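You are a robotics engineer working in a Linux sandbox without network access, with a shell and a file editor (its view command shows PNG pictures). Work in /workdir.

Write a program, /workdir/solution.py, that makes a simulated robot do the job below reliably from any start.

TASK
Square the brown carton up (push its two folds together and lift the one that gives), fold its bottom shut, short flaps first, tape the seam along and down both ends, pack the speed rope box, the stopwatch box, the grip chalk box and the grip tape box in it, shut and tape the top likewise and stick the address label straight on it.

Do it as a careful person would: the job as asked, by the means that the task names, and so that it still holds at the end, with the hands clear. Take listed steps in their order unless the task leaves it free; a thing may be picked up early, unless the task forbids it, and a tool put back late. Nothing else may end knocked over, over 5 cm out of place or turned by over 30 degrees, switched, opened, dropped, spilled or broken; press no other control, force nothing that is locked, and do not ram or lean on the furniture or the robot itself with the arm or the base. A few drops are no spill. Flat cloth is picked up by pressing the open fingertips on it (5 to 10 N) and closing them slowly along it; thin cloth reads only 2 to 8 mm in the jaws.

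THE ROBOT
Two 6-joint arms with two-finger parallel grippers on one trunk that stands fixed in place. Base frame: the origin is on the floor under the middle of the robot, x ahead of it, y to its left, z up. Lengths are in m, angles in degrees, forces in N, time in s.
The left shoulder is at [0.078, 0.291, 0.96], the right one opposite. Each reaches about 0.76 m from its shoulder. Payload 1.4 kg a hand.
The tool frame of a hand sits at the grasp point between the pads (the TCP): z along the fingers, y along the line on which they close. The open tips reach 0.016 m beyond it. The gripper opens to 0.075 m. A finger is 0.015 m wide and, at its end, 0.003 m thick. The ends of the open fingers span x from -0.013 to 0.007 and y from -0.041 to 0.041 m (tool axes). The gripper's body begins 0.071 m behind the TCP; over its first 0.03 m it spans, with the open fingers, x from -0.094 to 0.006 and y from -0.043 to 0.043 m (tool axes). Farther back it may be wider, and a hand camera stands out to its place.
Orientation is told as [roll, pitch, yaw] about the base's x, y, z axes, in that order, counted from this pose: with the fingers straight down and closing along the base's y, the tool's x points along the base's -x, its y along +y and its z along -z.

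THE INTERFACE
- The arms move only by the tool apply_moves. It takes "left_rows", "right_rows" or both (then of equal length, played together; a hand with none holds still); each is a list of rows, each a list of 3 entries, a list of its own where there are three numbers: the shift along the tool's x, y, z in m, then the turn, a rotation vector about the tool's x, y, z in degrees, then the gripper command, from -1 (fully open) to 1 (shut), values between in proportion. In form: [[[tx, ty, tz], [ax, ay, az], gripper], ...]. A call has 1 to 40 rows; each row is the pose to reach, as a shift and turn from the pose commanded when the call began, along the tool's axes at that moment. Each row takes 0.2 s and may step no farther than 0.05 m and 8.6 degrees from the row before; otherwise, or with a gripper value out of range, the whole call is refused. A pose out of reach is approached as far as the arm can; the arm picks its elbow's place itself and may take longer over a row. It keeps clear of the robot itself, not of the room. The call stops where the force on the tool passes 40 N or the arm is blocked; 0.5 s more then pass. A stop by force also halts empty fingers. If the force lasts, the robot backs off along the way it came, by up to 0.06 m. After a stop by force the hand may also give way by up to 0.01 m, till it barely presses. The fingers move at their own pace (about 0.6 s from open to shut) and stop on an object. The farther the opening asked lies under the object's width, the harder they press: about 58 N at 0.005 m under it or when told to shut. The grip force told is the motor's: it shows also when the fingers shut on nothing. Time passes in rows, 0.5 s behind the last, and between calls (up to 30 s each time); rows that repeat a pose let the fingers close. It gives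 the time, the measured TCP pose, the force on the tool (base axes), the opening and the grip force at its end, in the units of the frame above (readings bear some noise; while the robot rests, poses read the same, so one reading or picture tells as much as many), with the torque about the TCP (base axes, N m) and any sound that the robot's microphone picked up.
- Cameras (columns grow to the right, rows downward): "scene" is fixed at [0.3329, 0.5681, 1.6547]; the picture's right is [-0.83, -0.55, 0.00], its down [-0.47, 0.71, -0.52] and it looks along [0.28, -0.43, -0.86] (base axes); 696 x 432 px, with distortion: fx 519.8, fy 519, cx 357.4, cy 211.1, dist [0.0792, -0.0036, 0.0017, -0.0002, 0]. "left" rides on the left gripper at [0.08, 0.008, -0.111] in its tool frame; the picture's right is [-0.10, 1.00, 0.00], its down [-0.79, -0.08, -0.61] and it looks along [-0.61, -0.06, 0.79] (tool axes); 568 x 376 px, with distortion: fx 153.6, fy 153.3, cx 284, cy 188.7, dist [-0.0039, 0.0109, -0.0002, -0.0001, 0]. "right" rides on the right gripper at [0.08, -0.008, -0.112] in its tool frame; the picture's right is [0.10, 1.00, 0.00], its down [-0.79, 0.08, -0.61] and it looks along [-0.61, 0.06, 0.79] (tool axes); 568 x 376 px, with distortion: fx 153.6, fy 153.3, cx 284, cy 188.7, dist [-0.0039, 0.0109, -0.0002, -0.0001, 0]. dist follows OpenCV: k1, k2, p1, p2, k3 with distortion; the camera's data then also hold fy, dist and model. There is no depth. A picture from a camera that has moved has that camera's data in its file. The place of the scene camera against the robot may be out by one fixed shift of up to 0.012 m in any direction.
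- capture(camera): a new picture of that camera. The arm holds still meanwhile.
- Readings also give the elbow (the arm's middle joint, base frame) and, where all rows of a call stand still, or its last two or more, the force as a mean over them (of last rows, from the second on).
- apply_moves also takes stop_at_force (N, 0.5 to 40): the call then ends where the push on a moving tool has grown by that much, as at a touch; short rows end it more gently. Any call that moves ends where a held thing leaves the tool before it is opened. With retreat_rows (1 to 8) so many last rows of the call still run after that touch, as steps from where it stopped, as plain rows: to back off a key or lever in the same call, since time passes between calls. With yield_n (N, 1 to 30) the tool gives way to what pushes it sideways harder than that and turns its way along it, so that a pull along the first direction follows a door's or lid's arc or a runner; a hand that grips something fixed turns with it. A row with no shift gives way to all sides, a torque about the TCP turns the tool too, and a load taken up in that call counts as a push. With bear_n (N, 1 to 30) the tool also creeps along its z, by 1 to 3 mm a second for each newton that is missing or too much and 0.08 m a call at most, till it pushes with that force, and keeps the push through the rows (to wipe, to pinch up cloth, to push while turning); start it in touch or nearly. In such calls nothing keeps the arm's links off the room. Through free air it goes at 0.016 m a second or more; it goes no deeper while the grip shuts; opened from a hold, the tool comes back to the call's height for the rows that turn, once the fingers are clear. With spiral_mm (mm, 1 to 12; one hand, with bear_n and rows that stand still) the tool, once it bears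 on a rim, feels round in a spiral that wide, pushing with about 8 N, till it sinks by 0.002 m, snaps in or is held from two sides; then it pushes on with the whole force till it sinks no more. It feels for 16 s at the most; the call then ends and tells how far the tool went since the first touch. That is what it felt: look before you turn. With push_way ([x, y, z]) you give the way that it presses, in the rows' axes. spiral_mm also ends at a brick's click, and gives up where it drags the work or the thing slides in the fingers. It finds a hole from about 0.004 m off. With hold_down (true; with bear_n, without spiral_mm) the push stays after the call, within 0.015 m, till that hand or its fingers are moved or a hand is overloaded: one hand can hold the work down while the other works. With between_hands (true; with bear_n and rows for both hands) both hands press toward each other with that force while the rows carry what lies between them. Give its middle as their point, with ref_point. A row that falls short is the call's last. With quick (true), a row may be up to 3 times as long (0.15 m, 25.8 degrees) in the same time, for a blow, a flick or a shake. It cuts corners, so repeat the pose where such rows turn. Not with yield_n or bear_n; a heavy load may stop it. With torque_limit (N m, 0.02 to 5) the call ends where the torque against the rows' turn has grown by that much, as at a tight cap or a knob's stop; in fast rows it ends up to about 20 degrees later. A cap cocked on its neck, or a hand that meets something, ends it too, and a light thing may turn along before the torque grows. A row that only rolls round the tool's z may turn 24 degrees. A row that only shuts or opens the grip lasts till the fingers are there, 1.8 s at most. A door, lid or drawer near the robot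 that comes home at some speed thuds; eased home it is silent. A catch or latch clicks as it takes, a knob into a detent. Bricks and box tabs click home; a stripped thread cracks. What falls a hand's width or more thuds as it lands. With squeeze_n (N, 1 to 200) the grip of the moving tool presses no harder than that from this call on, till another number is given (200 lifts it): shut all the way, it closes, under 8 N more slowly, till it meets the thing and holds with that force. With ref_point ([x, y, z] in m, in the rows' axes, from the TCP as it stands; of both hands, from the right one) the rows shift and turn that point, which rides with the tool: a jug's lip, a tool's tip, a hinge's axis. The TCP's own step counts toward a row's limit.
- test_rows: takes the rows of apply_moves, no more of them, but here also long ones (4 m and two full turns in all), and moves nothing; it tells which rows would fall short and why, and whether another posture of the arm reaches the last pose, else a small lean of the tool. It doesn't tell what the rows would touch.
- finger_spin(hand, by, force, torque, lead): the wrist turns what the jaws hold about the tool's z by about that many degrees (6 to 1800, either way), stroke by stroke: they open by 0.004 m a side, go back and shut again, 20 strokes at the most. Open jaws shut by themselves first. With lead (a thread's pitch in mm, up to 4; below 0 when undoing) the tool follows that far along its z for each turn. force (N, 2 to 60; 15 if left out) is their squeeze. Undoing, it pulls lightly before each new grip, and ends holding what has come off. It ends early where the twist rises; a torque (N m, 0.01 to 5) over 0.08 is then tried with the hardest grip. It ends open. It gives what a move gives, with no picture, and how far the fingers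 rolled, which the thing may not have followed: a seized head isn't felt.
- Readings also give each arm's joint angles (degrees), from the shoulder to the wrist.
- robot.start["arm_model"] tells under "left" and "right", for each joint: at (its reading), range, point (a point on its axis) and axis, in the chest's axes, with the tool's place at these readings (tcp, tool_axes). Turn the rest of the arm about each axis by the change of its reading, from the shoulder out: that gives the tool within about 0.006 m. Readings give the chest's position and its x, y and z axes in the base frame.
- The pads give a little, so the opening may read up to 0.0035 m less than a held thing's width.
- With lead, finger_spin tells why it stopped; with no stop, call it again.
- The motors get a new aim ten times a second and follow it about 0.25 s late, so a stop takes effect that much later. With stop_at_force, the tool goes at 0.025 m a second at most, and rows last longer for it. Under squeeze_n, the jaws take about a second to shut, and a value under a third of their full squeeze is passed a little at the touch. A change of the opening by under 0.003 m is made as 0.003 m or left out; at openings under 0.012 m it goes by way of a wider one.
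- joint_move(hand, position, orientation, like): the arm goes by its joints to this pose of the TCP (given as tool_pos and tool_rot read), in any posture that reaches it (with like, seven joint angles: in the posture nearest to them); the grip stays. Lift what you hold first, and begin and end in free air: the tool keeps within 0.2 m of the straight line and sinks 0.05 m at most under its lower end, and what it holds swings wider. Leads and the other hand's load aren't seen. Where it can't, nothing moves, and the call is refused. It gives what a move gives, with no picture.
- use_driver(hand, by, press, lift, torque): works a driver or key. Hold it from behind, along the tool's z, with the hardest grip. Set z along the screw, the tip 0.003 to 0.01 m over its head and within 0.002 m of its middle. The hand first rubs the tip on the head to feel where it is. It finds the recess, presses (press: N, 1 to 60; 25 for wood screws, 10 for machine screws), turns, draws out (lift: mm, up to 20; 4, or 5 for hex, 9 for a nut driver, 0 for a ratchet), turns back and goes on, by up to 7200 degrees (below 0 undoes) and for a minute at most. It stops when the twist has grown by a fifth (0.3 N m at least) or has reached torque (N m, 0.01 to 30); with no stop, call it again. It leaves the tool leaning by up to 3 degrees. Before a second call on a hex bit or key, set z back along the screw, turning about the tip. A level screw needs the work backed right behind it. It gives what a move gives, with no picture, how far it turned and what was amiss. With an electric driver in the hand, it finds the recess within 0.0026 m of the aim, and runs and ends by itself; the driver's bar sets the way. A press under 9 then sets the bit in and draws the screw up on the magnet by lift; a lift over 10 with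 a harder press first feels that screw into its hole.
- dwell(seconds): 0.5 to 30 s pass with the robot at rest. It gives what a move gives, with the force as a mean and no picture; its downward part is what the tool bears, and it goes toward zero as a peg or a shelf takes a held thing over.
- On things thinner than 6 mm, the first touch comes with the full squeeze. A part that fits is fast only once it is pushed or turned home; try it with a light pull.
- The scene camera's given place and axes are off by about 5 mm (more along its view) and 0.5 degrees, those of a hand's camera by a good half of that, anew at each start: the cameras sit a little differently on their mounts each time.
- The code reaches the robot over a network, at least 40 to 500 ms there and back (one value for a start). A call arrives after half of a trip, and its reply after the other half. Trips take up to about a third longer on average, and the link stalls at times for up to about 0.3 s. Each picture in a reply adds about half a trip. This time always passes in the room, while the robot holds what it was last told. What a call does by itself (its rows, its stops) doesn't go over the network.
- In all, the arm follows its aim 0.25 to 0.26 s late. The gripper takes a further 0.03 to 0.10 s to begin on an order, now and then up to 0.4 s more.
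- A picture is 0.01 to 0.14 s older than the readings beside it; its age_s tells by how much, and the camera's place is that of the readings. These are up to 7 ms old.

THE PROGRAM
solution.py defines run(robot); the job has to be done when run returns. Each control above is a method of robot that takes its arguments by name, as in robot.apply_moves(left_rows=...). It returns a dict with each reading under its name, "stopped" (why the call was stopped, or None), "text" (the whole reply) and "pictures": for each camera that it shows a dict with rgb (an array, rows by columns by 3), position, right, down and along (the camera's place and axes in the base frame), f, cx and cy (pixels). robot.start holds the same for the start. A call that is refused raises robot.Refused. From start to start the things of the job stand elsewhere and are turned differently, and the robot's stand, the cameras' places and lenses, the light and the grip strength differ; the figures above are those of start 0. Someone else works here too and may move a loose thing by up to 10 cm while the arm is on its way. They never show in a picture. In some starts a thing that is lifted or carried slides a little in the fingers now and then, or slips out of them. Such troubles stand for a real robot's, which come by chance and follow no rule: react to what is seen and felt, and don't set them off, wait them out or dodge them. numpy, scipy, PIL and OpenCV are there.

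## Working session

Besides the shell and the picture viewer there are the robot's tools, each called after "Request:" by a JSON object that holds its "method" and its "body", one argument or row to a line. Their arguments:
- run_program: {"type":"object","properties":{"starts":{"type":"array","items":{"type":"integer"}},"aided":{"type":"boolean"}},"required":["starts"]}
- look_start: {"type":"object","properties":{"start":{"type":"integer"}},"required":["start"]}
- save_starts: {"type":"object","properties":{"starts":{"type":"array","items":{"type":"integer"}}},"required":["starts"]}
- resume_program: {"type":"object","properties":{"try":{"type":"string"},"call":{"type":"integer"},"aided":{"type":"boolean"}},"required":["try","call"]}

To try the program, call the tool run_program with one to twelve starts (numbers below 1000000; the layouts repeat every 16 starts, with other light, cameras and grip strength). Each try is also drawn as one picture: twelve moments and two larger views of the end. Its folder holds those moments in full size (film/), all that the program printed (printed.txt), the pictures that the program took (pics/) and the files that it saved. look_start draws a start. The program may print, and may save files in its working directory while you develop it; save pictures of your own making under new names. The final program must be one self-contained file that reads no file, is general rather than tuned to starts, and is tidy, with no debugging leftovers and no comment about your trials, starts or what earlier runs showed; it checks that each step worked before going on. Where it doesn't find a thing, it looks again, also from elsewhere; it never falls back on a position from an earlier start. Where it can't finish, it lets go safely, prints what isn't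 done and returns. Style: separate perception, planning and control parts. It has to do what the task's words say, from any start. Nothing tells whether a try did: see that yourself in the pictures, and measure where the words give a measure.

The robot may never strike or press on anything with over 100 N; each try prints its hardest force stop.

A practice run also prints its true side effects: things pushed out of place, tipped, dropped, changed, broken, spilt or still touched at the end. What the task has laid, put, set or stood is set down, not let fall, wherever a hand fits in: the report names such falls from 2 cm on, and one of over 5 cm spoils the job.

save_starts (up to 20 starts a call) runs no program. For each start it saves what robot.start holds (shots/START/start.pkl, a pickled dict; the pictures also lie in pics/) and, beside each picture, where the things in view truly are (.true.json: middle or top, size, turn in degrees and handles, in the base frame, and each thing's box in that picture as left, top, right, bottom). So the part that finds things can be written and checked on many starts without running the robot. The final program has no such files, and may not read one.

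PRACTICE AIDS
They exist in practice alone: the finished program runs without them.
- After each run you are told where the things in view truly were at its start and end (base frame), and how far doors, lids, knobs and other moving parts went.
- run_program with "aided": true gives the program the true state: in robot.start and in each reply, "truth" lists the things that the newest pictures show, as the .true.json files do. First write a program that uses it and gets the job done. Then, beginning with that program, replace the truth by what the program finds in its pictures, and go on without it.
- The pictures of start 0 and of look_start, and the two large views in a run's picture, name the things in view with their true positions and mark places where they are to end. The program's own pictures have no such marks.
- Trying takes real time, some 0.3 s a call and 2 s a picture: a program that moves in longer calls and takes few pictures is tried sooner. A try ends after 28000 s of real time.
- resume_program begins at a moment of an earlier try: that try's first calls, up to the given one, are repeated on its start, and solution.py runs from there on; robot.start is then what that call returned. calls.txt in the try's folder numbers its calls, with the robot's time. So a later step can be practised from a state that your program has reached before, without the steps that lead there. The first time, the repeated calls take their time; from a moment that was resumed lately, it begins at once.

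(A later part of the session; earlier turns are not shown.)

```bash
cd /workdir; cat dev/src/00_geometry.py dev/src/30_control.py dev/src/60_job.py
```

```text
import cv2
import numpy as np
from scipy.optimize import least_squares
from scipy.spatial.transform import Rotation

# =====================================================================================
# Geometry: rotations, the arms' kinematics, cameras
# =====================================================================================

HANDS = ("left", "right")
X, Y, Z = np.eye(3)
FINGERS_DOWN = np.diag([-1.0, 1.0, -1.0])


class Failed(Exception):
    """A step that could not be done or confirmed."""


def vec(*values):
    return np.array(values, float)


def unit(v):
    return np.asarray(v, float) / np.linalg.norm(v)


def wrap(angle, period=360.0):
    return (angle + period / 2) % period - period / 2


def cosd(angle):
    return np.cos(np.radians(angle))


def sind(angle):
    return np.sin(np.radians(angle))


def atand(y, x):
    return np.degrees(np.arctan2(y, x))


def rx(a):
    c, s = cosd(a), sind(a)
    return np.array([[1, 0, 0], [0, c, -s], [0, s, c]])


def ry(a):
    c, s = cosd(a), sind(a)
    return np.array([[c, 0, s], [0, 1, 0], [-s, 0, c]])


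def rz(a):
    c, s = cosd(a), sind(a)
    return np.array([[c, -s, 0], [s, c, 0], [0, 0, 1]])


def rotation(rotvec):
    return cv2.Rodrigues(np.radians(np.asarray(rotvec, float)))[0]


def rotvec(R):
    return Rotation.from_matrix(R).as_rotvec(degrees=True)


def from_rpy(roll, pitch, yaw):
    return rz(yaw) @ ry(pitch) @ rx(roll) @ FINGERS_DOWN


def to_rpy(R):
    return Rotation.from_matrix(R @ FINGERS_DOWN).as_euler("xyz", degrees=True)


def axes(z, x):
    """The rotation with this z axis whose x axis lies nearest to x."""
    z = unit(z)
    x = unit(np.asarray(x, float) - z * np.dot(x, z))
    return np.column_stack([x, np.cross(z, x), z])


class Pose:
    """A rigid frame: position p and rotation R."""

    def __init__(self, p, R=np.eye(3)):
        self.p, self.R = np.array(p, float), np.array(R, float)

    def __matmul__(self, other):
        return Pose(self.p + self.R @ other.p, self.R @ other.R)

    def __add__(self, shift):
        return Pose(self.p + shift, self.R)

    def __sub__(self, shift):
        return Pose(self.p - shift, self.R)

    def inverse(self):
        return Pose(-self.R.T @ self.p, self.R.T)

    def at(self, *point):
        """Local points (one as three numbers, or an array of them) in the outer frame."""
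        return self.p + np.asarray(point[0] if len(point) == 1 else point, float) @ self.R.T

    def local(self, points):
        return (np.asarray(points, float) - self.p) @ self.R

    def blend(self, other, t):
        return Pose(self.p + t * (other.p - self.p), self.R @ rotation(t * rotvec(self.R.T @ other.R)))

    def gap(self, other):
        """Distance and angle to another pose."""
        return np.linalg.norm(other.p - self.p), np.linalg.norm(rotvec(self.R.T @ other.R))

    @property
    def yaw(self):
        return atand(self.R[1, 0], self.R[0, 0])


class Arm:
    """Kinematics of one arm, with its calibration. Joint vectors are readings, in degrees."""

    LOW = vec(-148, -88, 17, -88, 2, -118)
    HIGH = vec(173, 118, 175, 88, 178, 118)
    UPPER, FORE, WRIST = 0.264, vec(-0.06, 0, 0.245), 0.074
    TOOL = vec(0.044, 0, 0.1663)
    TRUNK = vec(0.103, 0.267, 0.83)

    def __init__(self, name):
        self.name = name
        self.side = 1 if name == "right" else -1
        self.base = vec(0.06, -0.3 * self.side, 0.96)
        self.offsets = np.zeros(6)
        self.mount = None

    def chain(self, q):
        """Shoulder, elbow and the two wrist points, and the tool's pose, at these joint angles."""
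        s = self.side
        R = rz(s * q[0])
        shoulder = self.base + 0.02 * R[:, 0]
        R = R @ ry(q[1])
        elbow = shoulder + self.UPPER * R[:, 2]
        R = R @ ry(q[2])
        wrist = elbow + R @ self.FORE
        R = R @ ry(q[3])
        cuff = wrist + self.WRIST * R[:, 2]
        R = R @ rx(s * (q[4] - 90)) @ rz(s * q[5])
        return [shoulder, elbow, wrist, cuff], Pose(cuff + R @ self.TOOL, R)

    def solve(self, pose):
        """Joint angles of the elbow-up posture at this pose, or None if it is too far."""
        s = self.side
        w = pose.p - pose.R @ self.TOOL - self.base
        turn = atand(w[1], w[0])
        M = rz(-turn) @ pose.R
        swing = np.degrees(np.arcsin(np.clip(-M[1, 2], -1, 1)))
        pitch = atand(M[0, 2], M[2, 2])
        N = (ry(pitch) @ rx(swing)).T @ M
        r = np.hypot(w[0], w[1]) - 0.02 - self.WRIST * sind(pitch)
        z = w[2] - self.WRIST * cosd(pitch)
        fore = np.linalg.norm(self.FORE)
        c = (r * r + z * z - self.UPPER ** 2 - fore ** 2) / (2 * self.UPPER * fore)
        if abs(c) > 1:
            return None
        bend = np.degrees(np.arccos(c))
        lift = atand(r, z) - atand(fore * sind(bend), self.UPPER + fore * cosd(bend))
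        elbow = bend - atand(self.FORE[0], self.FORE[2])
        return vec(s * turn, lift, elbow, wrap(pitch - lift - elbow), 90 + s * swing, s * atand(N[1, 0], N[0, 0]))

    def jacobian(self, q):
        """Motion of the tool (linear, angular) for a radian of each joint."""
        (shoulder, elbow, wrist, cuff), tool = self.chain(q + self.offsets)
        pitch = rz(self.side * (q[0] + self.offsets[0]))[:, 1]
        swing = np.cross(pitch, unit(cuff - wrist))
        joints = [(self.base, self.side * Z), (shoulder, pitch), (elbow, pitch), (wrist, pitch),
                  (cuff, self.side * swing), (cuff, self.side * tool.R[:, 2])]
        return np.array([np.r_[np.cross(axis, tool.p - point), axis] for point, axis in joints]).T

    def weight(self, q):
        """The torques with which the motors bear the arm itself."""
        (shoulder, elbow, wrist, cuff), tool = self.chain(q + self.offsets)
        masses = [((shoulder + elbow) / 2, 11.8), ((elbow + wrist) / 2, 8.8), ((wrist + cuff) / 2, 4.4), (cuff, 3.4),
                  (tool.at(-0.035, 0, -0.1), 7.4)]
        wrenches = np.array([force * np.r_[Z, np.cross(point - tool.p, Z)] for point, force in masses])
        return np.r_[0, np.triu(self.jacobian(q).T[1:] @ wrenches.T).sum(1)]

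    def nominal(self, q):
        return self.chain(q)[1]

    def tool(self, q):
        """Where the tool truly is at these readings."""
        return self.nominal(q + self.offsets)

    def joints(self, pose):
        """The readings at which the tool truly is at this pose, or None."""
        q = self.solve(pose)
        return None if q is None else q - self.offsets

    def clearance(self, q):
        """About how far the wrist and the hand stay from the trunk."""
        (_, _, wrist, cuff), tool = self.chain(q + self.offsets)
        points = np.array([wrist, cuff, *tool.at([(0.08, 0, -0.125), (-0.06, 0.03, -0.09), (-0.06, -0.03, -0.09)])])
        points[:, 1] = abs(points[:, 1])
        return (np.linalg.norm(np.maximum(points - self.TRUNK, 0), axis=1) - (0.105, 0.096, 0.08, 0.11, 0.11)).min()

    def margin(self, pose):
        """Degrees left to the nearest joint limit (or to the trunk); negative if the pose is out of reach."""
        q = self.joints(pose)
        return -99.0 if q is None else min((q - self.LOW).min(), (self.HIGH - q).min(), 300 * self.clearance(q))

    def eased(self, pose, margin=3.0):
        """The pose, leaning toward the shoulder as little as it takes to be within reach."""
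        across = unit(np.cross(pose.p - self.base, Z))
        for lean in range(0, 50, 2):
            leaning = Pose(pose.p, rotation(lean * across) @ pose.R)
            if self.margin(leaning) >= margin:
                return leaning
        return pose


class View:
    """A picture with its camera."""

    def __init__(self, picture, name, joints=None):
        self.name, self.joints = name, joints
        self.rgb = np.ascontiguousarray(picture["rgb"], np.uint8)
        u, _, v = np.linalg.svd(np.column_stack([picture["right"], picture["down"], picture["along"]]))
        self.pose = Pose(picture["position"], u @ v)
        self.K = np.array([[picture["f"], 0, picture["cx"]], [0, picture.get("fy", picture["f"]), picture["cy"]], [0, 0, 1]])
        self.dist = np.array(picture.get("dist", [0] * 5), float)

    def project(self, points):
        """Pixels of these points; those far off the camera's axis come out far off the picture."""
        c = self.pose.local(points)
        ahead = c[..., 2] > 0.35 * np.linalg.norm(c, axis=-1)
        x, y = np.moveaxis(c[..., :2] / np.where(ahead, c[..., 2], 1.0)[..., None], -1, 0)
        k1, k2, p1, p2, k3 = self.dist
        r = x * x + y * y
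        gain = 1 + r * (k1 + r * (k2 + r * k3))
        u = x * gain + 2 * p1 * x * y + p2 * (r + 2 * x * x)
        v = y * gain + p1 * (r + 2 * y * y) + 2 * p2 * x * y
        pixels = np.stack([u * self.K[0, 0] + self.K[0, 2], v * self.K[1, 1] + self.K[1, 2]], -1)
        return np.where(ahead[..., None], pixels, -1e4)

    def bearings(self, pixels):
        """Unit rays of these pixels in the camera's own frame."""
        points = np.asarray(pixels, float).reshape(-1, 1, 2)
        n = cv2.undistortPointsIter(points, self.K, self.dist, None, None, (3, 40, 1e-7)).reshape(-1, 2)
        rays = np.column_stack([n, np.ones(len(n))])
        return rays / np.linalg.norm(rays, axis=1, keepdims=True)

    def on_level(self, pixels, z):
        rays = self.bearings(pixels) @ self.pose.R.T
        return self.pose.p + rays * ((z - self.pose.p[2]) / rays[:, 2])[:, None]


# =====================================================================================
# Control: motion of the two hands
# =====================================================================================

OPEN, SHUT, MAX_OPENING = -1.0, 1.0, 0.075
TIP = vec(0, 0, 0.016)
FREE = np.zeros(3)


def grip_for(opening):
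    return float(np.clip(1 - 2 * opening / MAX_OPENING, OPEN, SHUT))


class Way:
    """A waypoint: the tool's pose, the grip, and the force it is to exert at a point given in its own frame.

    What is left out stays as it was."""

    def __init__(self, pose=None, grip=None, push=None, at=TIP):
        self.pose, self.grip, self.push, self.at = pose, grip, push, at


class Hands:
    """Moves the hands along paths of true poses, making up for the joints' offsets and friction."""

    FRICTION, LOAD_FRICTION = vec(0.45, 0.33, 0.3, 0.75, 0.7, 0.75), 0.17
    STIFFNESS = np.radians(vec(80, 80, 80, 10, 10, 10))

    def __init__(self, robot):
        self.robot = robot
        self.reading = robot.start
        self.arms = {name: Arm(name) for name in HANDS}
        self.sent = {name: self.read_pose(name) for name in HANDS}
        self.aim = {name: self.joints(name) for name in HANDS}
        self.lead = {name: np.zeros(6) for name in HANDS}
        self.trim = {name: np.zeros(6) for name in HANDS}
        self.grip = {name: OPEN for name in HANDS}
        self.push = {name: np.zeros(6) for name in HANDS}
        self.load = {name: None for name in HANDS}
        for name, arm in self.arms.items():
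            arm.mount = self.sent[name].inverse() @ View(robot.start["pictures"][name], name).pose

    # ---- readings

    def call(self, control, **arguments):
        reply = getattr(self.robot, control)(**arguments)
        if "left_tool_pos" in reply:
            self.reading = reply
        return reply

    def read_pose(self, hand):
        return Pose(self.reading[hand + "_tool_pos"], from_rpy(*self.reading[hand + "_tool_rot"]))

    def joints(self, hand):
        return np.delete(np.array(self.reading[hand + "_joint angles"], float), 2)

    def pose(self, hand):
        """Where the tool truly is."""
        return self.arms[hand].tool(self.joints(hand))

    def target(self, hand):
        """Where the tool was last told to be."""
        return self.arms[hand].tool(self.aim[hand])

    def opening(self, hand):
        return self.reading[hand + "_width"]

    def look(self, camera):
        view = View(self.call("capture", camera=camera)["pictures"][camera], camera)
        view.hidden = np.zeros(view.rgb.shape[:2], bool)
        if camera in HANDS:
            view.joints = self.joints(camera)
            view.pose = self.pose(camera) @ self.arms[camera].mount
            view.hidden = gripper_mask(view, self.arms[camera], self.opening(camera))
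        return view

    # ---- motion

    def strain(self, hand, q, wrench):
        """How far the joints must be told beyond q to exert this wrench and to bear what the hand carries."""
        arm = self.arms[hand]
        if self.load[hand]:
            weight, centre = self.load[hand]
            wrench = wrench + weight * np.r_[Z, np.cross(arm.tool(q).R @ centre, Z)]
        return arm.jacobian(q).T @ wrench / self.STIFFNESS

    def play(self, tracks, rest=1, **options):
        """Plays tracks of (joints, grip, wrench), one entry a row, for one hand or both together."""
        rows = {}
        for hand, track in tracks.items():
            arm, lead, trim = self.arms[hand], self.lead[hand], self.trim[hand]
            last = self.aim[hand] + self.strain(hand, self.aim[hand], self.push[hand])
            rows[hand] = []
            for q, grip, wrench in track + track[-1:] * rest:
                strained = q + self.strain(hand, q, wrench)
                friction = self.FRICTION + self.LOAD_FRICTION * abs(arm.weight(q) / self.STIFFNESS + strained - q)
                lead = np.clip(lead + 6 * (strained - last), -friction, friction)
                trim = trim * np.exp(-abs(strained - last) / 12)
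                rows[hand].append((arm.nominal(np.clip(strained + lead + trim, arm.LOW + 0.3, arm.HIGH - 0.3)), grip))
                last = strained
            self.aim[hand], self.lead[hand], self.trim[hand], self.push[hand] = q, lead, trim, wrench
        steps, last = [], {hand: self.sent[hand] for hand in tracks}
        for row in zip(*rows.values()):
            gaps = np.array([last[hand].gap(pose) for hand, (pose, _) in zip(tracks, row)])
            parts = int((gaps / (0.048, 8.3)).max()) + 1
            steps += [{hand: (last[hand].blend(pose, k / parts), grip) for hand, (pose, grip) in zip(tracks, row)}
                      for k in range(1, parts + 1)]
            last = {hand: pose for hand, (pose, _) in zip(tracks, row)}
        for begin in range(0, len(steps), 40):
            arguments = {}
            for hand in tracks:
                back = self.sent[hand].inverse()
                moves = [(back @ step[hand][0], step[hand][1]) for step in steps[begin:begin + 40]]
                arguments[hand + "_rows"] = [[move.p.tolist(), rotvec(move.R).tolist(), float(grip)] for move, grip in moves]
                self.sent[hand], self.grip[hand] = steps[begin:begin + 40][-1][hand]
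            reply = self.call("apply_moves", **arguments, **options)
            if reply["stopped"] or "out of reach" in reply["text"]:
                for hand in HANDS:
                    self.resync(hand)
                return False
        return True

    def resync(self, hand):
        """Makes the commanded pose known again after a call that ended early."""
        q, pose = self.joints(hand), self.read_pose(hand)
        try:
            self.call("joint_move", hand=hand, position=pose.p.tolist(), orientation=to_rpy(pose.R).tolist(),
                      like=np.insert(q, 2, 0).tolist())
        except self.robot.Refused:
            pass
        self.sent[hand], self.aim[hand] = pose, q
        self.lead[hand], self.trim[hand], self.push[hand] = np.zeros((3, 6))

    def follow(self, speed=0.12, spin=30.0, rest=1, curved=False, options=None, **paths):
        """Moves through waypoints (poses or Ways), given per hand; both hands keep in step.

        Legs are straight, or with `curved` straight in joint space."""
        tracks = {hand: [] for hand in paths}
        state = {hand: (self.target(hand), self.aim[hand], self.grip[hand], self.push[hand]) for hand in paths}
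        for ways in zip(*paths.values()):
            goal, count = {}, 1
            for hand, way in zip(paths, ways):
                way = way if isinstance(way, Way) else Way(way)
                before, q_before, grip, wrench_before = state[hand]
                pose = way.pose or before
                q = self.reach(hand, pose) if way.pose else q_before
                wrench = wrench_before if way.push is None else np.r_[way.push, np.cross(pose.R @ way.at, way.push)]
                goal[hand] = (pose, q, grip if way.grip is None else way.grip, wrench)
                distance, angle = before.gap(pose)
                seconds = max(distance / speed, angle / spin, abs(q - q_before).max() / (1.5 * spin),
                              np.linalg.norm((wrench - wrench_before)[:3]) / 12)
                count = max(count, int(np.ceil(seconds / 0.2 - 1e-3)))
            for hand in paths:
                (a, qa, _, wa), (b, qb, grip, wb) = state[hand], goal[hand]
                tracks[hand] += [(qa + t * (qb - qa) if curved or a is b else self.reach(hand, a.blend(b, t)),
                                  grip, wa + t * (wb - wa)) for t in np.arange(1, count + 1) / count]
            state = goal
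        return self.play(tracks, rest, **(options or {}))

    def reach(self, hand, pose):
        arm = self.arms[hand]
        if arm.margin(pose) < -2:
            raise Failed(f"the {hand} hand cannot reach {np.round(pose.p, 3).tolist()}")
        return arm.joints(pose)

    def move(self, hand, *waypoints, **settings):
        return self.follow(**{hand: waypoints}, **settings)

    def shift(self, hand, by, **settings):
        return self.move(hand, self.target(hand) + by, **settings)

    def lag(self, hand):
        """By how much the fingertips fall short of their target."""
        return self.target(hand).at(TIP) - self.pose(hand).at(TIP)

    def settle(self, *hands):
        """In free air, trims away what the hands fall short of their targets."""
        for _ in range(3):
            off = [hand for hand in hands if np.linalg.norm(self.lag(hand)) > 0.0015]
            if not off:
                return
            for hand in off:
                self.trim[hand] = np.clip(self.trim[hand] + self.aim[hand] - self.joints(hand), -2, 2)
            self.follow(**{hand: [Way()] for hand in off})

    def set_grip(self, hand, grip, squeeze=None):
        return self.move(hand, Way(grip=grip), rest=5, options={"squeeze_n": squeeze} if squeeze else None)

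    def exerted(self, hand):
        """The force that the tool exerts, from how far the joints are held back."""
        arm, q = self.arms[hand], self.joints(hand)
        torque = self.STIFFNESS * (arm.solve(self.sent[hand]) - q - self.lead[hand] - self.trim[hand]
                                   - self.strain(hand, q, np.zeros(6)))
        J = arm.jacobian(q)
        at_tip = J[:3] + np.cross(J[3:].T, arm.tool(q).R @ TIP).T
        weight = 1 / (self.STIFFNESS * self.FRICTION + self.LOAD_FRICTION * abs(arm.weight(q)))
        return np.linalg.lstsq(at_tip.T * weight[:, None], torque * weight, rcond=None)[0]


# =====================================================================================
# The job
# =====================================================================================

# Joint angles of the right arm for the survey; the left arm mirrors them by taking the same.
SURVEY = [(5, 10, 85, 80, 90, 0), (-20, 35, 75, 60, 55, 10), (-15, 15, 115, 25, 110, -35), (0, -10, 130, 55, 65, -45),
          (15, 45, 55, 80, 80, -85), (28, 20, 100, 75, 100, -10), (20, 35, 90, 35, 85, 45), (5, 45, 65, 75, 120, 80),
          (-25, 10, 115, 65, 125, -10), (-5, 55, 40, 85, 85, -15), (15, -15, 120, 75, 90, 10)]


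def survey(hands):
    """Looks at the table from many postures and calibrates the arms on these pictures."""
    views = []
    for posture in SURVEY:
        hands.follow(speed=0.2, spin=40, rest=4, curved=True,
                     **{hand: [hands.arms[hand].tool(vec(*posture))] for hand in HANDS})
        views += [hands.look(hand) for hand in HANDS]
    agreeing = calibrate_arms(hands.arms, views)
    print("agree", agreeing)
    return views
```

```bash
cd /workdir; cat dev/src/10_calibration.py dev/dk.py dev/fl.py
```

```text
# =====================================================================================
# Perception: calibration of the arms from what their cameras see
# =====================================================================================

def gripper_mask(view, arm, opening):
    """True on the pixels of a hand camera that the hand itself covers."""
    camera = View.__new__(View)
    camera.pose, camera.K, camera.dist = arm.mount, view.K, view.dist
    mask = np.zeros(view.rgb.shape[:2], np.uint8)
    solids = [[(x, y, z) for x in (-0.09, -0.002) for y in (-0.05, 0.05) for z in (-0.072, -0.1)],
              [(x, y, z) for x in (-0.075, -0.012) for y in (-0.032, 0.032) for z in (-0.09, -0.16)]]
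    for s in (-1, 1):
        inner = s * opening / 2
        solids.append([(x, inner + s * y, 0.017) for x in (-0.008, 0.008) for y in (0, 0.004)]
                      + [(x, inner + s * y, -0.072) for x in (-0.07, 0.002) for y in (0, 0.028)])
    for solid in solids:
        cv2.fillConvexPoly(mask, cv2.convexHull(np.round(camera.project(np.array(solid))).astype(np.int32)), 1)
    return cv2.dilate(mask, np.ones((5, 5), np.uint8)) > 0


def find_features(view):
    """Bearings and descriptors of a picture's SIFT features."""
    gray = cv2.cvtColor(view.rgb, cv2.COLOR_RGB2GRAY)
    sift = cv2.SIFT_create(1200, 4, 0.015, 10, 1.2, True)
    points, descriptors = sift.detectAndCompute(gray, (~view.hidden).astype(np.uint8))
    if len(points) < 10:
        return np.zeros((0, 3)), np.zeros((0, 128), np.float32)
    return view.bearings([k.pt for k in points]), np.sqrt(descriptors / descriptors.sum(1, keepdims=True))


def match_features(views, most=60):
    """Rows of (view, view, bearing, bearing) for the features that two pictures share."""
    features = [find_features(view) for view in views]
    rng = np.random.default_rng(0)
    rows = []
    for i, (rays_i, descriptors_i) in enumerate(features):
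        for j, (rays_j, descriptors_j) in enumerate(features[:i]):
            if min(len(rays_i), len(rays_j)) == 0 or views[i].pose.gap(views[j].pose)[0] < 0.03:
                continue
            likeness = descriptors_i @ descriptors_j.T
            a, b = np.arange(len(rays_i)), likeness.argmax(1)
            mutual = likeness.argmax(0)[b] == a
            best = likeness[a, b]
            likeness[a, b] = 0
            a = a[mutual & (1 - best < 0.55 * (1 - likeness.max(1)))]
            if len(a) >= 8:
                rows += [(i, j, *rays_i[k], *rays_j[b[k]]) for k in rng.permutation(a)[:most]]
    return np.array(rows).reshape(-1, 8)


def calibrate_arms(arms, views):
    """Sets the joint offsets and camera mounts under which all pictures agree with each other.

    Returns the number of feature pairs that agree."""
    matches = match_features(views)
    first, second = matches[:, 0].astype(int), matches[:, 1].astype(int)
    mounts = {name: arm.mount for name, arm in arms.items()}
    spread = np.r_[np.tile([0.7, 0.8, 0.8, 2.0, 2.5, 2.5] + [0.002] * 3 + [0.25] * 3, 2),
                   np.tile([0.0006] * 3 + [0.12] * 3, len(views))]

    def mount(x, name):
        own = x[12 * HANDS.index(name):]
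        return Pose(mounts[name].p + own[6:9], rotation(own[9:12]) @ mounts[name].R)

    def camera(x, k):
        name, slack = views[k].name, x[24 + 6 * k:30 + 6 * k]
        pose = arms[name].nominal(views[k].joints + x[12 * HANDS.index(name):][:6]) @ mount(x, name)
        return Pose(pose.p + slack[:3], rotation(slack[3:]) @ pose.R)

    x = np.zeros(len(spread))
    for scale in np.r_[np.geomspace(0.06, 0.003, 12), [0.003] * 6]:
        poses = [camera(x, k) for k in range(len(views))]
        motion = np.zeros((len(views), 6, len(x)))
        for k, view in enumerate(views):
            for n in (*(12 * HANDS.index(view.name) + np.arange(12)), *(24 + 6 * k + np.arange(6))):
                moved = camera(x + 0.01 * spread * (np.arange(len(x)) == n), k)
                motion[k, :, n] = 100 * np.r_[moved.p - poses[k].p, np.radians(rotvec(moved.R @ poses[k].R.T))]
        p, R = np.array([c.p for c in poses]), np.array([c.R for c in poses])
        a = np.einsum("nij,nj->ni", R[first], matches[:, 2:5])
        b = np.einsum("nij,nj->ni", R[second], matches[:, 5:8])
        base = p[second] - p[first]
        normal, at_a, at_b = np.cross(a, b), np.cross(b, base), np.cross(base, a)
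        size = np.sqrt((at_a ** 2).sum(1) + (at_b ** 2).sum(1))
        error = (normal * base).sum(1) / size
        along = normal - base * ((normal * base).sum(1) / (base ** 2).sum(1))[:, None]
        J = np.zeros((len(matches), len(views), 6))
        J[np.arange(len(matches)), first] = np.hstack([-along, np.cross(a, at_a)]) / size[:, None]
        J[np.arange(len(matches)), second] = np.hstack([along, np.cross(b, at_b)]) / size[:, None]
        J = J.reshape(len(matches), -1) @ motion.reshape(-1, len(x))
        weight = 1 / (1 + (error / scale) ** 2) ** 2 / (2 * scale) ** 2
        x -= spread * np.linalg.solve(J.T @ (J * weight[:, None]) + np.eye(len(x)), J.T @ (weight * error) + x / spread)
    for name, arm in arms.items():
        arm.offsets, arm.mount = x[12 * HANDS.index(name):][:6].copy(), mount(x, name)
    for k, view in enumerate(views):
        view.pose = camera(x, k)
    return int((abs(error) < 0.005).sum())
"""development kit: the solution's parts plus tracing, checkpoints and truth"""
import glob,pickle,os,sys,json,time,types
if 'sol' not in sys.modules:
    sol=types.ModuleType('sol'); sys.modules['sol']=sol
    for f in sorted(glob.glob('/workdir/dev/src/*.py')): exec(compile(open(f).read(),f,'exec'),sol.__dict__)
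import sol
from sol import *
np.set_printoptions(precision=4,suppress=True,linewidth=200)
A=vec
TR={}; N=[0]
def note(o):
    for t in o.get('truth',[]): TR[t['name'].replace('brown carton','C')]=dict(t,n=N[0])
_call=Hands.call
def call(s,control,**k):
    o=_call(s,control,**k); N[0]+=1; note(o)
    extra=[l for l in o["text"].split("\n") if l and not l.startswith(('left_','right_','chest','clock','taken','stops so far')) and 'joints allow' not in l]
    if extra or o.get('stopped'): print('   !!',N[0],control,o.get('stopped'),extra)
    r,s.robot=s.robot,None; rd=s.reading; s.reading={k:v for k,v in rd.items() if k not in('pictures','truth')}
    with open('states.pkl','ab') as f: pickle.dump((N[0],pickle.dumps((s,TR,KEEP))),f)
    s.robot,s.reading=r,rd
    return o
KEEP={}
def resume(robot,run,n):
    f=open(sorted(glob.glob(f'/workdir/runs/{run}_*'))[-1]+'/states.pkl','rb')
    while True:
        k,b=pickle.load(f)
        if k==n: break
    H,tr,keep=pickle.loads(b); H.__dict__.setdefault('trim',{h:np.zeros(6) for h in HANDS}); H.robot=robot; N[0]=n; TR.update(tr); KEEP.update(keep)
    if type(robot).__name__=='Mock': robot.begin(H)
    elif robot:
        assert max(H.read_pose(h).gap(Pose(robot.start[h+'_tool_pos'],from_rpy(*robot.start[h+'_tool_rot'])))[0] for h in HANDS)<0.004, 'wrong call'
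        H.reading=robot.start
    return H
Hands.call=call
def show(H,*hs,tag=''):
    for h in hs or HANDS:
        p,t=H.pose(h),H.target(h)
        print(f"#{N[0]} t={H.reading['clock']} {tag} {h[0]} {np.round(p.p,3)} err {np.round((p.p-t.p)*1e3,1)} dq {np.round(H.joints(h)-H.aim[h],1)} F {np.round(H.exerted(h),1)} ft {np.round(H.reading[h+'_ft_force'])} w {H.opening(h)}")
def carton(tag=''):
    c=TR.get('C',{})
    print(f'   [{tag}]',c.get('centre'),c.get('size'),c.get('yaw'),c.get('tilt'),'' if c.get('n')==N[0] else '(old)',' '.join(f"{''.join(w[0] for w in k.split()[1:])}={t['now']:.{1 if k.endswith('wall') else 0}f}{'' if t['n']==N[0] else '?'}" for k,t in sorted(TR.items()) if 'now' in t))
def save(name,H,**extra):
    r=H.robot; H.robot=None
    pickle.dump((H,N[0],TR,extra),open(name+'.pkl','wb')); H.robot=r
    print('CHECKPOINT',name,'call',N[0])
def load(robot,run,name):
    H,n,tr,extra=pickle.load(open(sorted(glob.glob(f'/workdir/runs/{run}_*'))[-1]+f'/{name}.pkl','rb'))
    H.robot=robot; N[0]=n; TR.update(tr)
    if robot:
        assert max(H.read_pose(h).gap(Pose(robot.start[h+'_tool_pos'],from_rpy(*robot.start[h+'_tool_rot'])))[0] for h in HANDS)<0.004, f'checkpoint is at call {n}'
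        H.reading=robot.start
    return H,extra
def fresh(robot,start):
    H=Hands(robot); note(robot.start)
    if type(robot).__name__=='Mock':
        for c in ('scene','left','right'):
            d=json.load(open(f'/workdir/shots/{start}/pics/000_{c}.true.json')); note({'truth':d if isinstance(d,list) else d['things']})
    for h,(o,m) in pickle.load(open(f'/workdir/dev/cal/{start}.pkl','rb')).items(): H.arms[h].offsets=o; H.arms[h].mount=m
    return H
def ortho(view,x0,x1,y0,y1,z,res=0.001):
    Yy,Xx=np.meshgrid(np.arange(y1,y0,-res),np.arange(x1,x0,-res))
    uv=view.project(np.stack([Xx,Yy,np.full_like(Xx,z)],-1)).astype(np.float32)
    return cv2.remap(view.rgb,uv[...,0],uv[...,1],cv2.INTER_CUBIC)
def tile(ims,out,cols=2,scale=1):
    ims=[cv2.resize(np.ascontiguousarray(i[...,::-1]),None,fx=scale,fy=scale,interpolation=cv2.INTER_CUBIC if scale>=1 else cv2.INTER_AREA) for i in ims]
    H=max(i.shape[0] for i in ims); W=max(i.shape[1] for i in ims); rows=-(-len(ims)//cols)
    o=np.zeros((rows*H,cols*W,3),np.uint8)
    for k,i in enumerate(ims): o[k//cols*H:k//cols*H+i.shape[0],k%cols*W:k%cols*W+i.shape[1]]=i
    cv2.imwrite(out,o)

def tip(p,R): return Pose(np.asarray(p)-0.016*R[:,2],R)
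def short():
    c=TR['C']; return f"{c['centre']} y{c['yaw']} t{c['tilt']} wall={max((t['n'],t['now'] if 'back' not in k else 180-t['now']) for k,t in TR.items() if k.endswith('wall'))[1]:.1f}"
def gun(H,tag=''):
    g=TR['red tape gun']; print('  gun',tag,g['centre'],g['yaw'],g['tilt'],g.get('handles'),'' if g['n']==N[0] else 'old')
def eye(H,h,point,direction,dist,spin=None):
    """tool pose whose camera looks along direction at point"""
    arm=H.arms[h]; d=unit(direction); best=None
    for a in np.arange(0,360,10):
      for off in (0,-15,-30):
        C=Pose(np.asarray(point)-d*dist,axes(d,A(0.3,0.5,0.8))@rz(a)@rx(off))
        P=C@arm.mount.inverse(); m=min(arm.margin(P),25)+off*0.1
        if spin is not None: m+=10*P.R[:,2]@spin
        if P.at(TIP)[2]<0.74: continue
        if best is None or m>best[0]: best=(m,P)
    return best[1]
def others():
    for k,t in TR.items():
        if not any(w in k for w in ('C','box','gun','label','ball','rod','clip','leaflet')) or 'tape' in k and 'box' not in k and 'gun' not in k: print('   ',k,{a:b for a,b in t.items() if a not in('name','box')})
ROLLER=A(0.141,-0.05,0)
def gunpose(W,x,z,a,y=0):
    R=W.R@np.column_stack([(-cosd(a),0,-sind(a)),(-sind(a),0,cosd(a)),(0,1,0)])
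    return Pose(W.at(x,y,z)-R@ROLLER,R)
def crop(v,point,r,gamma=0.8):
    c=v.project(np.asarray(point)); im=cv2.getRectSubPix(v.rgb,(2*r,2*r),(float(c[0]),float(c[1])))
    im=(255*(im/255.)**gamma).astype(np.uint8)
    return im[::-1,::-1] if v.name in HANDS else im
def hull(opening=0.075):
    o=opening/2
    f=[(x,s*(o+y),0.016) for s in(-1,1) for x in(-0.0075,0.0075) for y in (0,0.003)]+[(x,s*(o+y),-0.071) for s in(-1,1) for x in(-0.07,0.002) for y in (0,0.027)]
    b=[(x,y,z) for x in(-0.094,0.006) for y in(-0.057,0.057) for z in(-0.071,-0.1)]
    c=[(x,y,z) for x in(0.06,0.105) for y in(-0.025,0.025) for z in(-0.095,-0.14)]
    return np.array(f+b+c)
def lowest(P,opening=0.075): return P.at(hull(opening))[:,2].min()
def state(tag=''):
    c=TR['C']; f=lambda w:' '.join(f"{k.split()[1][0]}{t['now']:.0f}{'' if t['n']==N[0] else '?'}" for k,t in sorted(TR.items()) if 'now' in t and w in k)
    print(f"#{N[0]} {tag} C{c['centre']} y{c['yaw']:.0f} t{c['tilt']}{'' if c['n']==N[0] else '?'} wall {short().split('=')[1]} bot[{f('bottom')}] top[{f('top')}]")
def body():
    """centre of the standing carton from the truth: x toward the right wall, z up; and the wall angle"""
    c=TR['C']; a=float(short().split('=')[1]); yaw=c['yaw']; up=TR['C inside top']['centre'][2] if 'C inside top' in TR else 0
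    B=Pose(c['centre'],rz(yaw)); return Pose(B.at(0.076*cosd(a),0.076*sind(a),0),B.R),a
def force(H,*hs): print('      F',[np.round(H.exerted(h),1).tolist() for h in hs or HANDS],'err',[np.round((H.pose(h).p-H.target(h).p)*1e3).tolist() for h in hs or HANDS])

def balls(arm,P,opening=0.0):
    q=arm.solve(P); (s,e,w,c),T=arm.chain(q); o=opening/2
    pts=[e+t*(w-e) for t in (0,0.25,0.5,0.75,1)]+[(w+c)/2,c]; r=[0.045,0.04,0.04,0.04,0.042,0.042,0.042]
    for x,y,z,rr in ((-0.044,0,-0.13,0.034),(-0.075,0.038,-0.087,0.022),(-0.015,0.038,-0.087,0.022),(0.082,0,-0.122,0.027),(0.035,0,-0.125,0.015),(-0.045,o+0.012,-0.058,0.018),(-0.012,o+0.012,-0.055,0.016),(-0.015,o+0.007,-0.025,0.016),(-0.002,o+0.002,0.005,0.009)):
        for sg in ((1,-1) if y else (1,)): pts.append(T.at(x,sg*y,z)); r.append(rr)
    pts+=[s+t*(e-s) for t in (0,0.33,0.66,1)]; r+=[0.085]*4
    return np.array(pts),np.array(r)
ARMS={h:Arm(h) for h in HANDS}
def between(PL,PR,oL=0,oR=0,which=False):
    a,ra=balls(ARMS['left'],PL,oL); b,rb=balls(ARMS['right'],PR,oR)
    d=np.linalg.norm(a[:,None]-b[None],axis=-1)-ra[:,None]-rb[None]
    return (round(d.min(),3),divmod(int(d.argmin()),len(b))) if which else d.min()
from dk import *
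SG={'left':-1,'right':1}; OTHER={'left':'right','right':'left'}
def pinch(B,h,side,w0=0.04,lam=45,depth=0.055):
    s=SG[h]; return B@Pose((s*w0,side*0.076,0.048+depth),axes((-s*sind(lam),0,-cosd(lam)),(s,0,0)))
def fold(B,h,th,d=0,r=0.052,out=0):
    s=SG[h]; inw=-s*B.R[:,0]; b=np.interp(th,(0,90,130,150),(52,45,33,20)); n=cosd(th)*inw-sind(th)*Z
    return tip(B.at(s*0.101,d,0.044)+r*(sind(th)*inw+cosd(th)*Z)-(0.005+out)*n,axes(sind(b)*inw-cosd(b)*Z,-Z-inw)),n
def take(H,B,h,side,**k):
    P=pinch(B,h,side,**k); H.move(h,Way(P+0.06*Z,OPEN,FREE),curved=True); H.move(h,P,speed=0.06,rest=2); H.set_grip(h,SHUT,20); H.move(h,Way(push=-2*Z))
def leave(H,h):
    H.move(h,*[Way(grip=grip_for(w),push=FREE) for w in (0.015,0.03,0.045,0.06)],rest=2); P=H.target(h); H.move(h,Pose(P.p+0.05*Z+A(-0.01,-0.02*SG[h],0),ry(-12)@P.R),speed=0.08)
def crease(H,B,h,seq,see=None):
    o=OTHER[h]; P=H.target(o)
    def ways(th,M,d=0,r=0.052,out=0):
        T,n=fold(B,h,th,d,r,out)
        return {h:[Way(T,SHUT,M/r*n)],o:[Way(P,push=-M/r*(n-n[2]*Z)-2*Z)]}
    th=seq[0][0]
    H.follow(curved=True,**ways(th,0,seq[0][2],0.1 if th<30 else 0.05,0.06)); H.follow(speed=0.06,**ways(th,0,*seq[0][2:],out=0.015))
    for a in seq:
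        H.follow(speed=0.04,rest=2,**ways(*a))
        if see and a[0]>=90: H.look(h); state(a[0])
    for th in (110,90,75): H.follow(speed=0.05,**ways(th,0))
    H.follow(**ways(70,0,out=0.06)); H.look(h); state('free')
def longfold(B,h,th,r=0.055,out=0,w=0.0):
    side=-SG[h]; inw=-side*B.R[:,1]; n=cosd(th)*inw-sind(th)*Z
    pitch=np.interp(th,(0,90),(-35,-20) if h=='right' else (-5,-20))
    R=B.R@rz(90)@from_rpy(SG[h]*45,pitch,0)
    half=0.0075*abs(R[:,0]@n)+0.003*abs(R[:,1]@n)
    return tip(B.at(SG[h]*w,side*0.076,0.048)+r*(sind(th)*inw+cosd(th)*Z)-(0.002+half+out)*n,R),n
def endpinch(B,h,side,th,lam=65,w0=0.08,r=0.055):
    s=SG[h]; F=B@Pose((s*w0,side*0.076,0.048),rx(side*th))
    return F@Pose((0,0,r),axes((-s*sind(lam),0,-cosd(lam)),(0,0,-1)))
def presser(B,z=0.0):
    return tip(B.at(0,-0.018,0.046+z),B.R@rz(90)@from_rpy(0,-25,0))
def turn_flap(H,B,h,side,top,see,lam=72):
    G=lambda th,r=0.055: endpinch(B,h,side,th,lam,0.08,r)
    P=G(0); H.move(h,Way(P+0.05*Z+SG[h]*0.03*B.R[:,0],grip_for(0.05),FREE),curved=True); H.move(h,P,speed=0.06,rest=2); H.set_grip(h,SHUT,30)
    yield
    for ths in ((5,10,20),(30,40),(50,60,top)):
        H.move(h,*[Way(G(th),push=-4*Z,at=G(th).local(B.at(SG[h]*0.075,0,0.05))) for th in ths],spin=20,rest=3); see(ths[-1])
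    yield
    H.move(h,Way(G(0.58*top),push=FREE),spin=25,rest=2); H.move(h,*[Way(grip=grip_for(w)) for w in (0.012,0.025)],rest=3); see('open')
    H.shift(h,SG[h]*0.055*B.R[:,0]+0.02*Z,speed=0.08); see('left')
    yield
def straddle(B,w,z=0.0,b=40,y=0):
    return tip(B.at(w,y,0.05+z),axes(sind(b)*B.R[:,0]-cosd(b)*Z,-Z))
GN=Pose(A(-0.058,-0.017,-0.006),from_rpy(0,-30,0)); GR=Pose(A(-0.062,-0.017,-0.006),from_rpy(0,20,180))
def truegun(): g=TR['red tape gun']; return Pose([*g['centre'][:2],0.749],rz(g['yaw']))
def takegun(H,G,grasp):
    h='right'; P=G@grasp
    H.move(h,Way(P@Pose(A(0,0,-0.08)),grip_for(0.06)),curved=True); H.move(h,P,speed=0.06,rest=3); H.set_grip(h,SHUT,200); H.load[h]=(4.5,grasp.local(A(0.02,0,-0.005)))
def putgun(H,G,grasp):
    h='right'; H.move(h,(G+0.04*Z)@grasp,curved=True); H.move(h,(G+0.002*Z)@grasp,speed=0.05,rest=3); H.load[h]=None; H.move(h,G@grasp,rest=2)
    H.set_grip(h,grip_for(0.06)); H.shift(h,0.08*Z)
HOME=A(5,10,85,65,90,0)
def home(H,*hs): H.follow(curved=True,**{h:[Way(H.arms[h].tool(HOME),push=FREE)] for h in hs or HANDS})
class Taper:
    def __init__(s,H,B,heading):
        s.H=H; s.W=Pose(B.at(0,0,0.05),rz(heading)); s.V=[]; s.hold=22
    def step(s,x,z,a,f=(0,0),look=True,y=0,**k):
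        H,W=s.H,s.W; F=W.R@A(f[0],0,f[1])
        w=dict(right=[Way(gunpose(W,x,z,a,y)@GR,push=F,at=GR.local(ROLLER))])
        if s.hold: w['left']=[Way(push=-s.hold*Z-0.5*f[0]*W.R[:,0])]
        H.follow(**w,**{'speed':0.04,'rest':3 if look else 0,**k})
        if look: s.see((x,z,a,f))
    def see(s,tag):
        H,W=s.H,s.W; G=H.pose('right')@GR.inverse(); s.V.append(H.look('left')); s.V.append(H.look('scene')); state(tag); s.V[-1].c=s.V[-2].c=G.at(ROLLER)
        g=TR['red tape gun']; print('     roller by arm',np.round(W.local(G.at(ROLLER))*1e3),'gun true-arm',np.round((g['centre']-G.p)@W.R*1e3),'F',np.round(H.exerted('right')@W.R,1)); others()
    def tile(s,r=70): tile([crop(v,v.c,r) for v in s.V[1::2]+s.V[::2]],'/workdir/v/a.png',len(s.V)//2,130/r)
def sidefold(B,h,th,r=0.055,out=0):
    side=-SG[h]; inw=-side*B.R[:,1]; n=cosd(th)*inw-sind(th)*Z
    R=axes(sind(45)*B.R[:,0]-cosd(45)*Z+0.55*inw,-Z) if h=="left" else axes(sind(40)*inw-cosd(40)*Z-0.2*B.R[:,0],-Z)
    half=0.0075*abs(R[:,0]@n)+0.003*abs(R[:,1]@n)
    return tip(B.at(SG[h]*0.022,side*0.076,0.048)+r*(sind(th)*inw+cosd(th)*Z)-(0.002+half+out)*n,R),n
def astride(B,th,up=0,r=0.052,w=-0.06):
    half=0.076-r*sind(th)+0.002*cosd(th)
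    return straddle(B,w,r*cosd(th)+0.003+up),grip_for(2*half)
def holder(W,up=0):
    d=A(cosd(-60),sind(-60),0); return W@tip(A(0.04,-0.052,up),axes(-sind(60)*d-cosd(60)*Z,-Z)@rz(270))
def truebody():
    B,a=body(); return B
def mocked(H): return type(H.robot).__name__=='Mock'
def endtip(B,h,w,z,lean,fw,spin,out=0):
    s=SG[h]; n=s*B.R[:,0]; R=axes(-n*sind(lean)+cosd(lean)*(sind(fw)*B.R[:,1]-cosd(fw)*Z),-B.R[:,1])@rz(s*spin)
    half=0.0075*abs(R[:,0]@n)+0.003*abs(R[:,1]@n)
    return tip(B.at(s*(0.103+half+out),w,z),R)
def sidetip(B,h,z,el,heading,roll,out=0):
    """closed tip on the long wall (left hand: +y wall), pointing along a base heading"""
    s=SG[h]; n=-s*B.R[:,1]; d=A(cosd(el)*cosd(heading),s*cosd(el)*sind(heading),-sind(el)); R=axes(d,Z)@rz(s*roll)
    half=0.0075*abs(R[:,0]@n)+0.003*abs(R[:,1]@n)
    return tip(B.at(0,0,z)+(0.078+half+out)*n,R)
def topbody():
    c=TR['C']; a=float(short().split('=')[1]); F=Pose(c['centre'],rz(c['yaw'])); up=c['centre'][2]<0.81
    p=F.at(0.076*cosd(a),0.076*sind(a)*(-1 if up else 1),0); return Pose((*p[:2],0.772 if up else 0.846),rz(wrap(c['yaw']+45,180)-45))
def hinge(B,i):
    """0:+x short, 1:+y long, 2:-x short, 3:-y long; x along hinge, y inward"""
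    R=rz(90+90*i); return B@Pose(-R[:,1]*(0.076 if i%2 else 0.101)+Z*(0.048 if i%2 else 0.044),R)
class Pusher:
    def __init__(s,F,sign,hold,w=0,r=0.052): s.F,s.sign,s.hold,s.w,s.r=F,sign,hold,w,r
    def n(s,th): return s.sign*s.F.R@A(0,cosd(th),-sind(th))
    def stand(s,th,R): n=s.n(th); return (0.002+0.0075*abs(R[:,0]@n)+0.003*abs(R[:,1]@n))*n
    def way(s,th,M=0,gap=0,r=None):
        r=r or s.r; R=s.hold(th); n=s.n(th)
        return Way(tip(s.F.at(s.w,r*sind(th),r*cosd(th))-s.stand(th,R)-gap*n,R),SHUT,M/r*n)
    def angle(s,P,th):
        l=s.F.local(P.at(TIP)+s.stand(th,P.R)); return atand(l[1],l[2]),np.hypot(l[1],l[2])
def swing(H,P,start,goal,M=0.22,step=20,see=None):
    sg=np.sign(goal-start); at={h:start for h in P}; Ms={h:M for h in P}; done=0
    for k in range(12):
        th={h:sg*min(sg*goal,sg*at[h]+step,sg*np.mean(list(at.values()))+step) for h in P}
        H.follow(speed=0.04,rest=2,**{h:[P[h].way(th[h],Ms[h])] for h in P}); o=''
        for h in P:
            at[h],r=P[h].angle(H.pose(h),th[h]); Ms[h]=float(np.clip(Ms[h]+0.006*sg*(th[h]-at[h]),0.1,0.5)); o+=f' {h[0]} cmd {th[h]:.0f} at {at[h]:.0f} r {r*1e3:.0f} M {Ms[h]:.2f}'
        print(o)
        if see and k%2: see(k)
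        if all(sg*(goal-a)<4 for a in at.values()): break
BOX={'rope':('speed rope box',A(0.15,0.048,0.036)),'watch':('stopwatch box',A(0.085,0.056,0.028)),'chalk':('grip chalk box',A(0.07,0.052,0.036)),'tape':('grip tape box',A(0.09,0.046,0.034))}
def truebox(n): t=TR[BOX[n][0]]; return Pose(t['centre'],rz(t['yaw']))
def boxgrasp(n,off,depth,lean): return tip(A(off,0,BOX[n][1][2]/2-depth),from_rpy(0,lean,0))
def boxes(B):
    print('    ',' | '.join(f"{n} {np.round(B.local(TR[f]['centre'])*1e3+A(0,0,42)).astype(int).tolist()} y{wrap(TR[f]['yaw']-B.yaw,180):.0f} t{TR[f]['tilt']}{'' if TR[f]['n']==N[0] else '?'}" for n,(f,s) in BOX.items() if np.linalg.norm(B.local(TR[f]['centre'])[:2])<0.13))
def grab(H,h,P,width,squeeze=15):
    H.move(h,Way(P+0.07*Z,grip_for(min(0.075,width+0.022))),curved=True); H.move(h,P,speed=0.06,rest=2); H.set_grip(h,SHUT,squeeze); print('  grab',h,H.opening(h),H.reading[h+'_gripper_force'])
def ferry(H,n,S):
    h='left'; b=truebox(n); size=BOX[n][1]; best=None
    for f in (0,180):
      for f2 in (0,180):
        for lean in (0,-15,15,-30,30,-45):
            g=boxgrasp(n,0,0.02,lean); P=b@Pose(FREE,rz(f))@g; Q=Pose((*S.p[:2],0.722+size[2]/2),S.R@rz(f2))@g
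            m=min(20,*(ARMS[h].margin(x) for x in (P,P+0.07*Z,Q,Q+0.07*Z)))-0.1*abs(lean)
            if best is None or m>best[0]: best=(m,P,Q)
    m,P,Q=best; grab(H,h,P,size[1]); H.shift(h,0.07*Z,rest=3); print('  weight',np.round(H.exerted(h),1))
    H.move(h,Q+0.07*Z,curved=True); H.move(h,Q,speed=0.06,rest=2); H.set_grip(h,grip_for(size[1]+0.018)); H.shift(h,0.07*Z); H.move(h,H.arms[h].tool(A(-15,10,85,65,90,0)),curved=True)
def carry(H,h,B,E,weight=0.9,see=None):
    g=lambda B,up=0:hinge(B,2)@Pose((0,0,0.055+up),axes((0,0,-1),(1,0,0))@ry(-20))
    H.move(h,Way(g(B,0.06),grip_for(0.05)),curved=True); H.move(h,g(B),speed=0.06,rest=2); H.set_grip(h,SHUT,30)
    H.load[h]=(0.9,g(B).local(B.p))
    H.move(h,g(B,0.004),g(E,0.004),speed=0.05,spin=20); H.load[h]=None; H.move(h,g(E),rest=2)
    if see: see('carried')
    H.move(h,*[Way(grip=grip_for(w)) for w in (0.015,0.03)],rest=2); H.shift(h,0.06*Z)
def handle(B,up=0,w=-0.04,lam=45): return hinge(B,2)@Pose((w,0,0.056+up),axes((sind(lam),0,-cosd(lam)),(-1,0,0)))
def hold(H,B):
    h='left'; P=handle(B); H.move(h,Way(H.arms[h].eased(P+0.09*Z),grip_for(0.04)),curved=True); H.move(h,P,speed=0.06,rest=2); H.set_grip(h,SHUT,30)
def unhold(H):
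    h='left'; H.move(h,*[Way(grip=grip_for(w)) for w in (0.015,0.03)],rest=2); H.shift(h,0.06*Z); H.move(h,H.arms[h].tool(A(-15,10,85,65,90,0)),curved=True)
```

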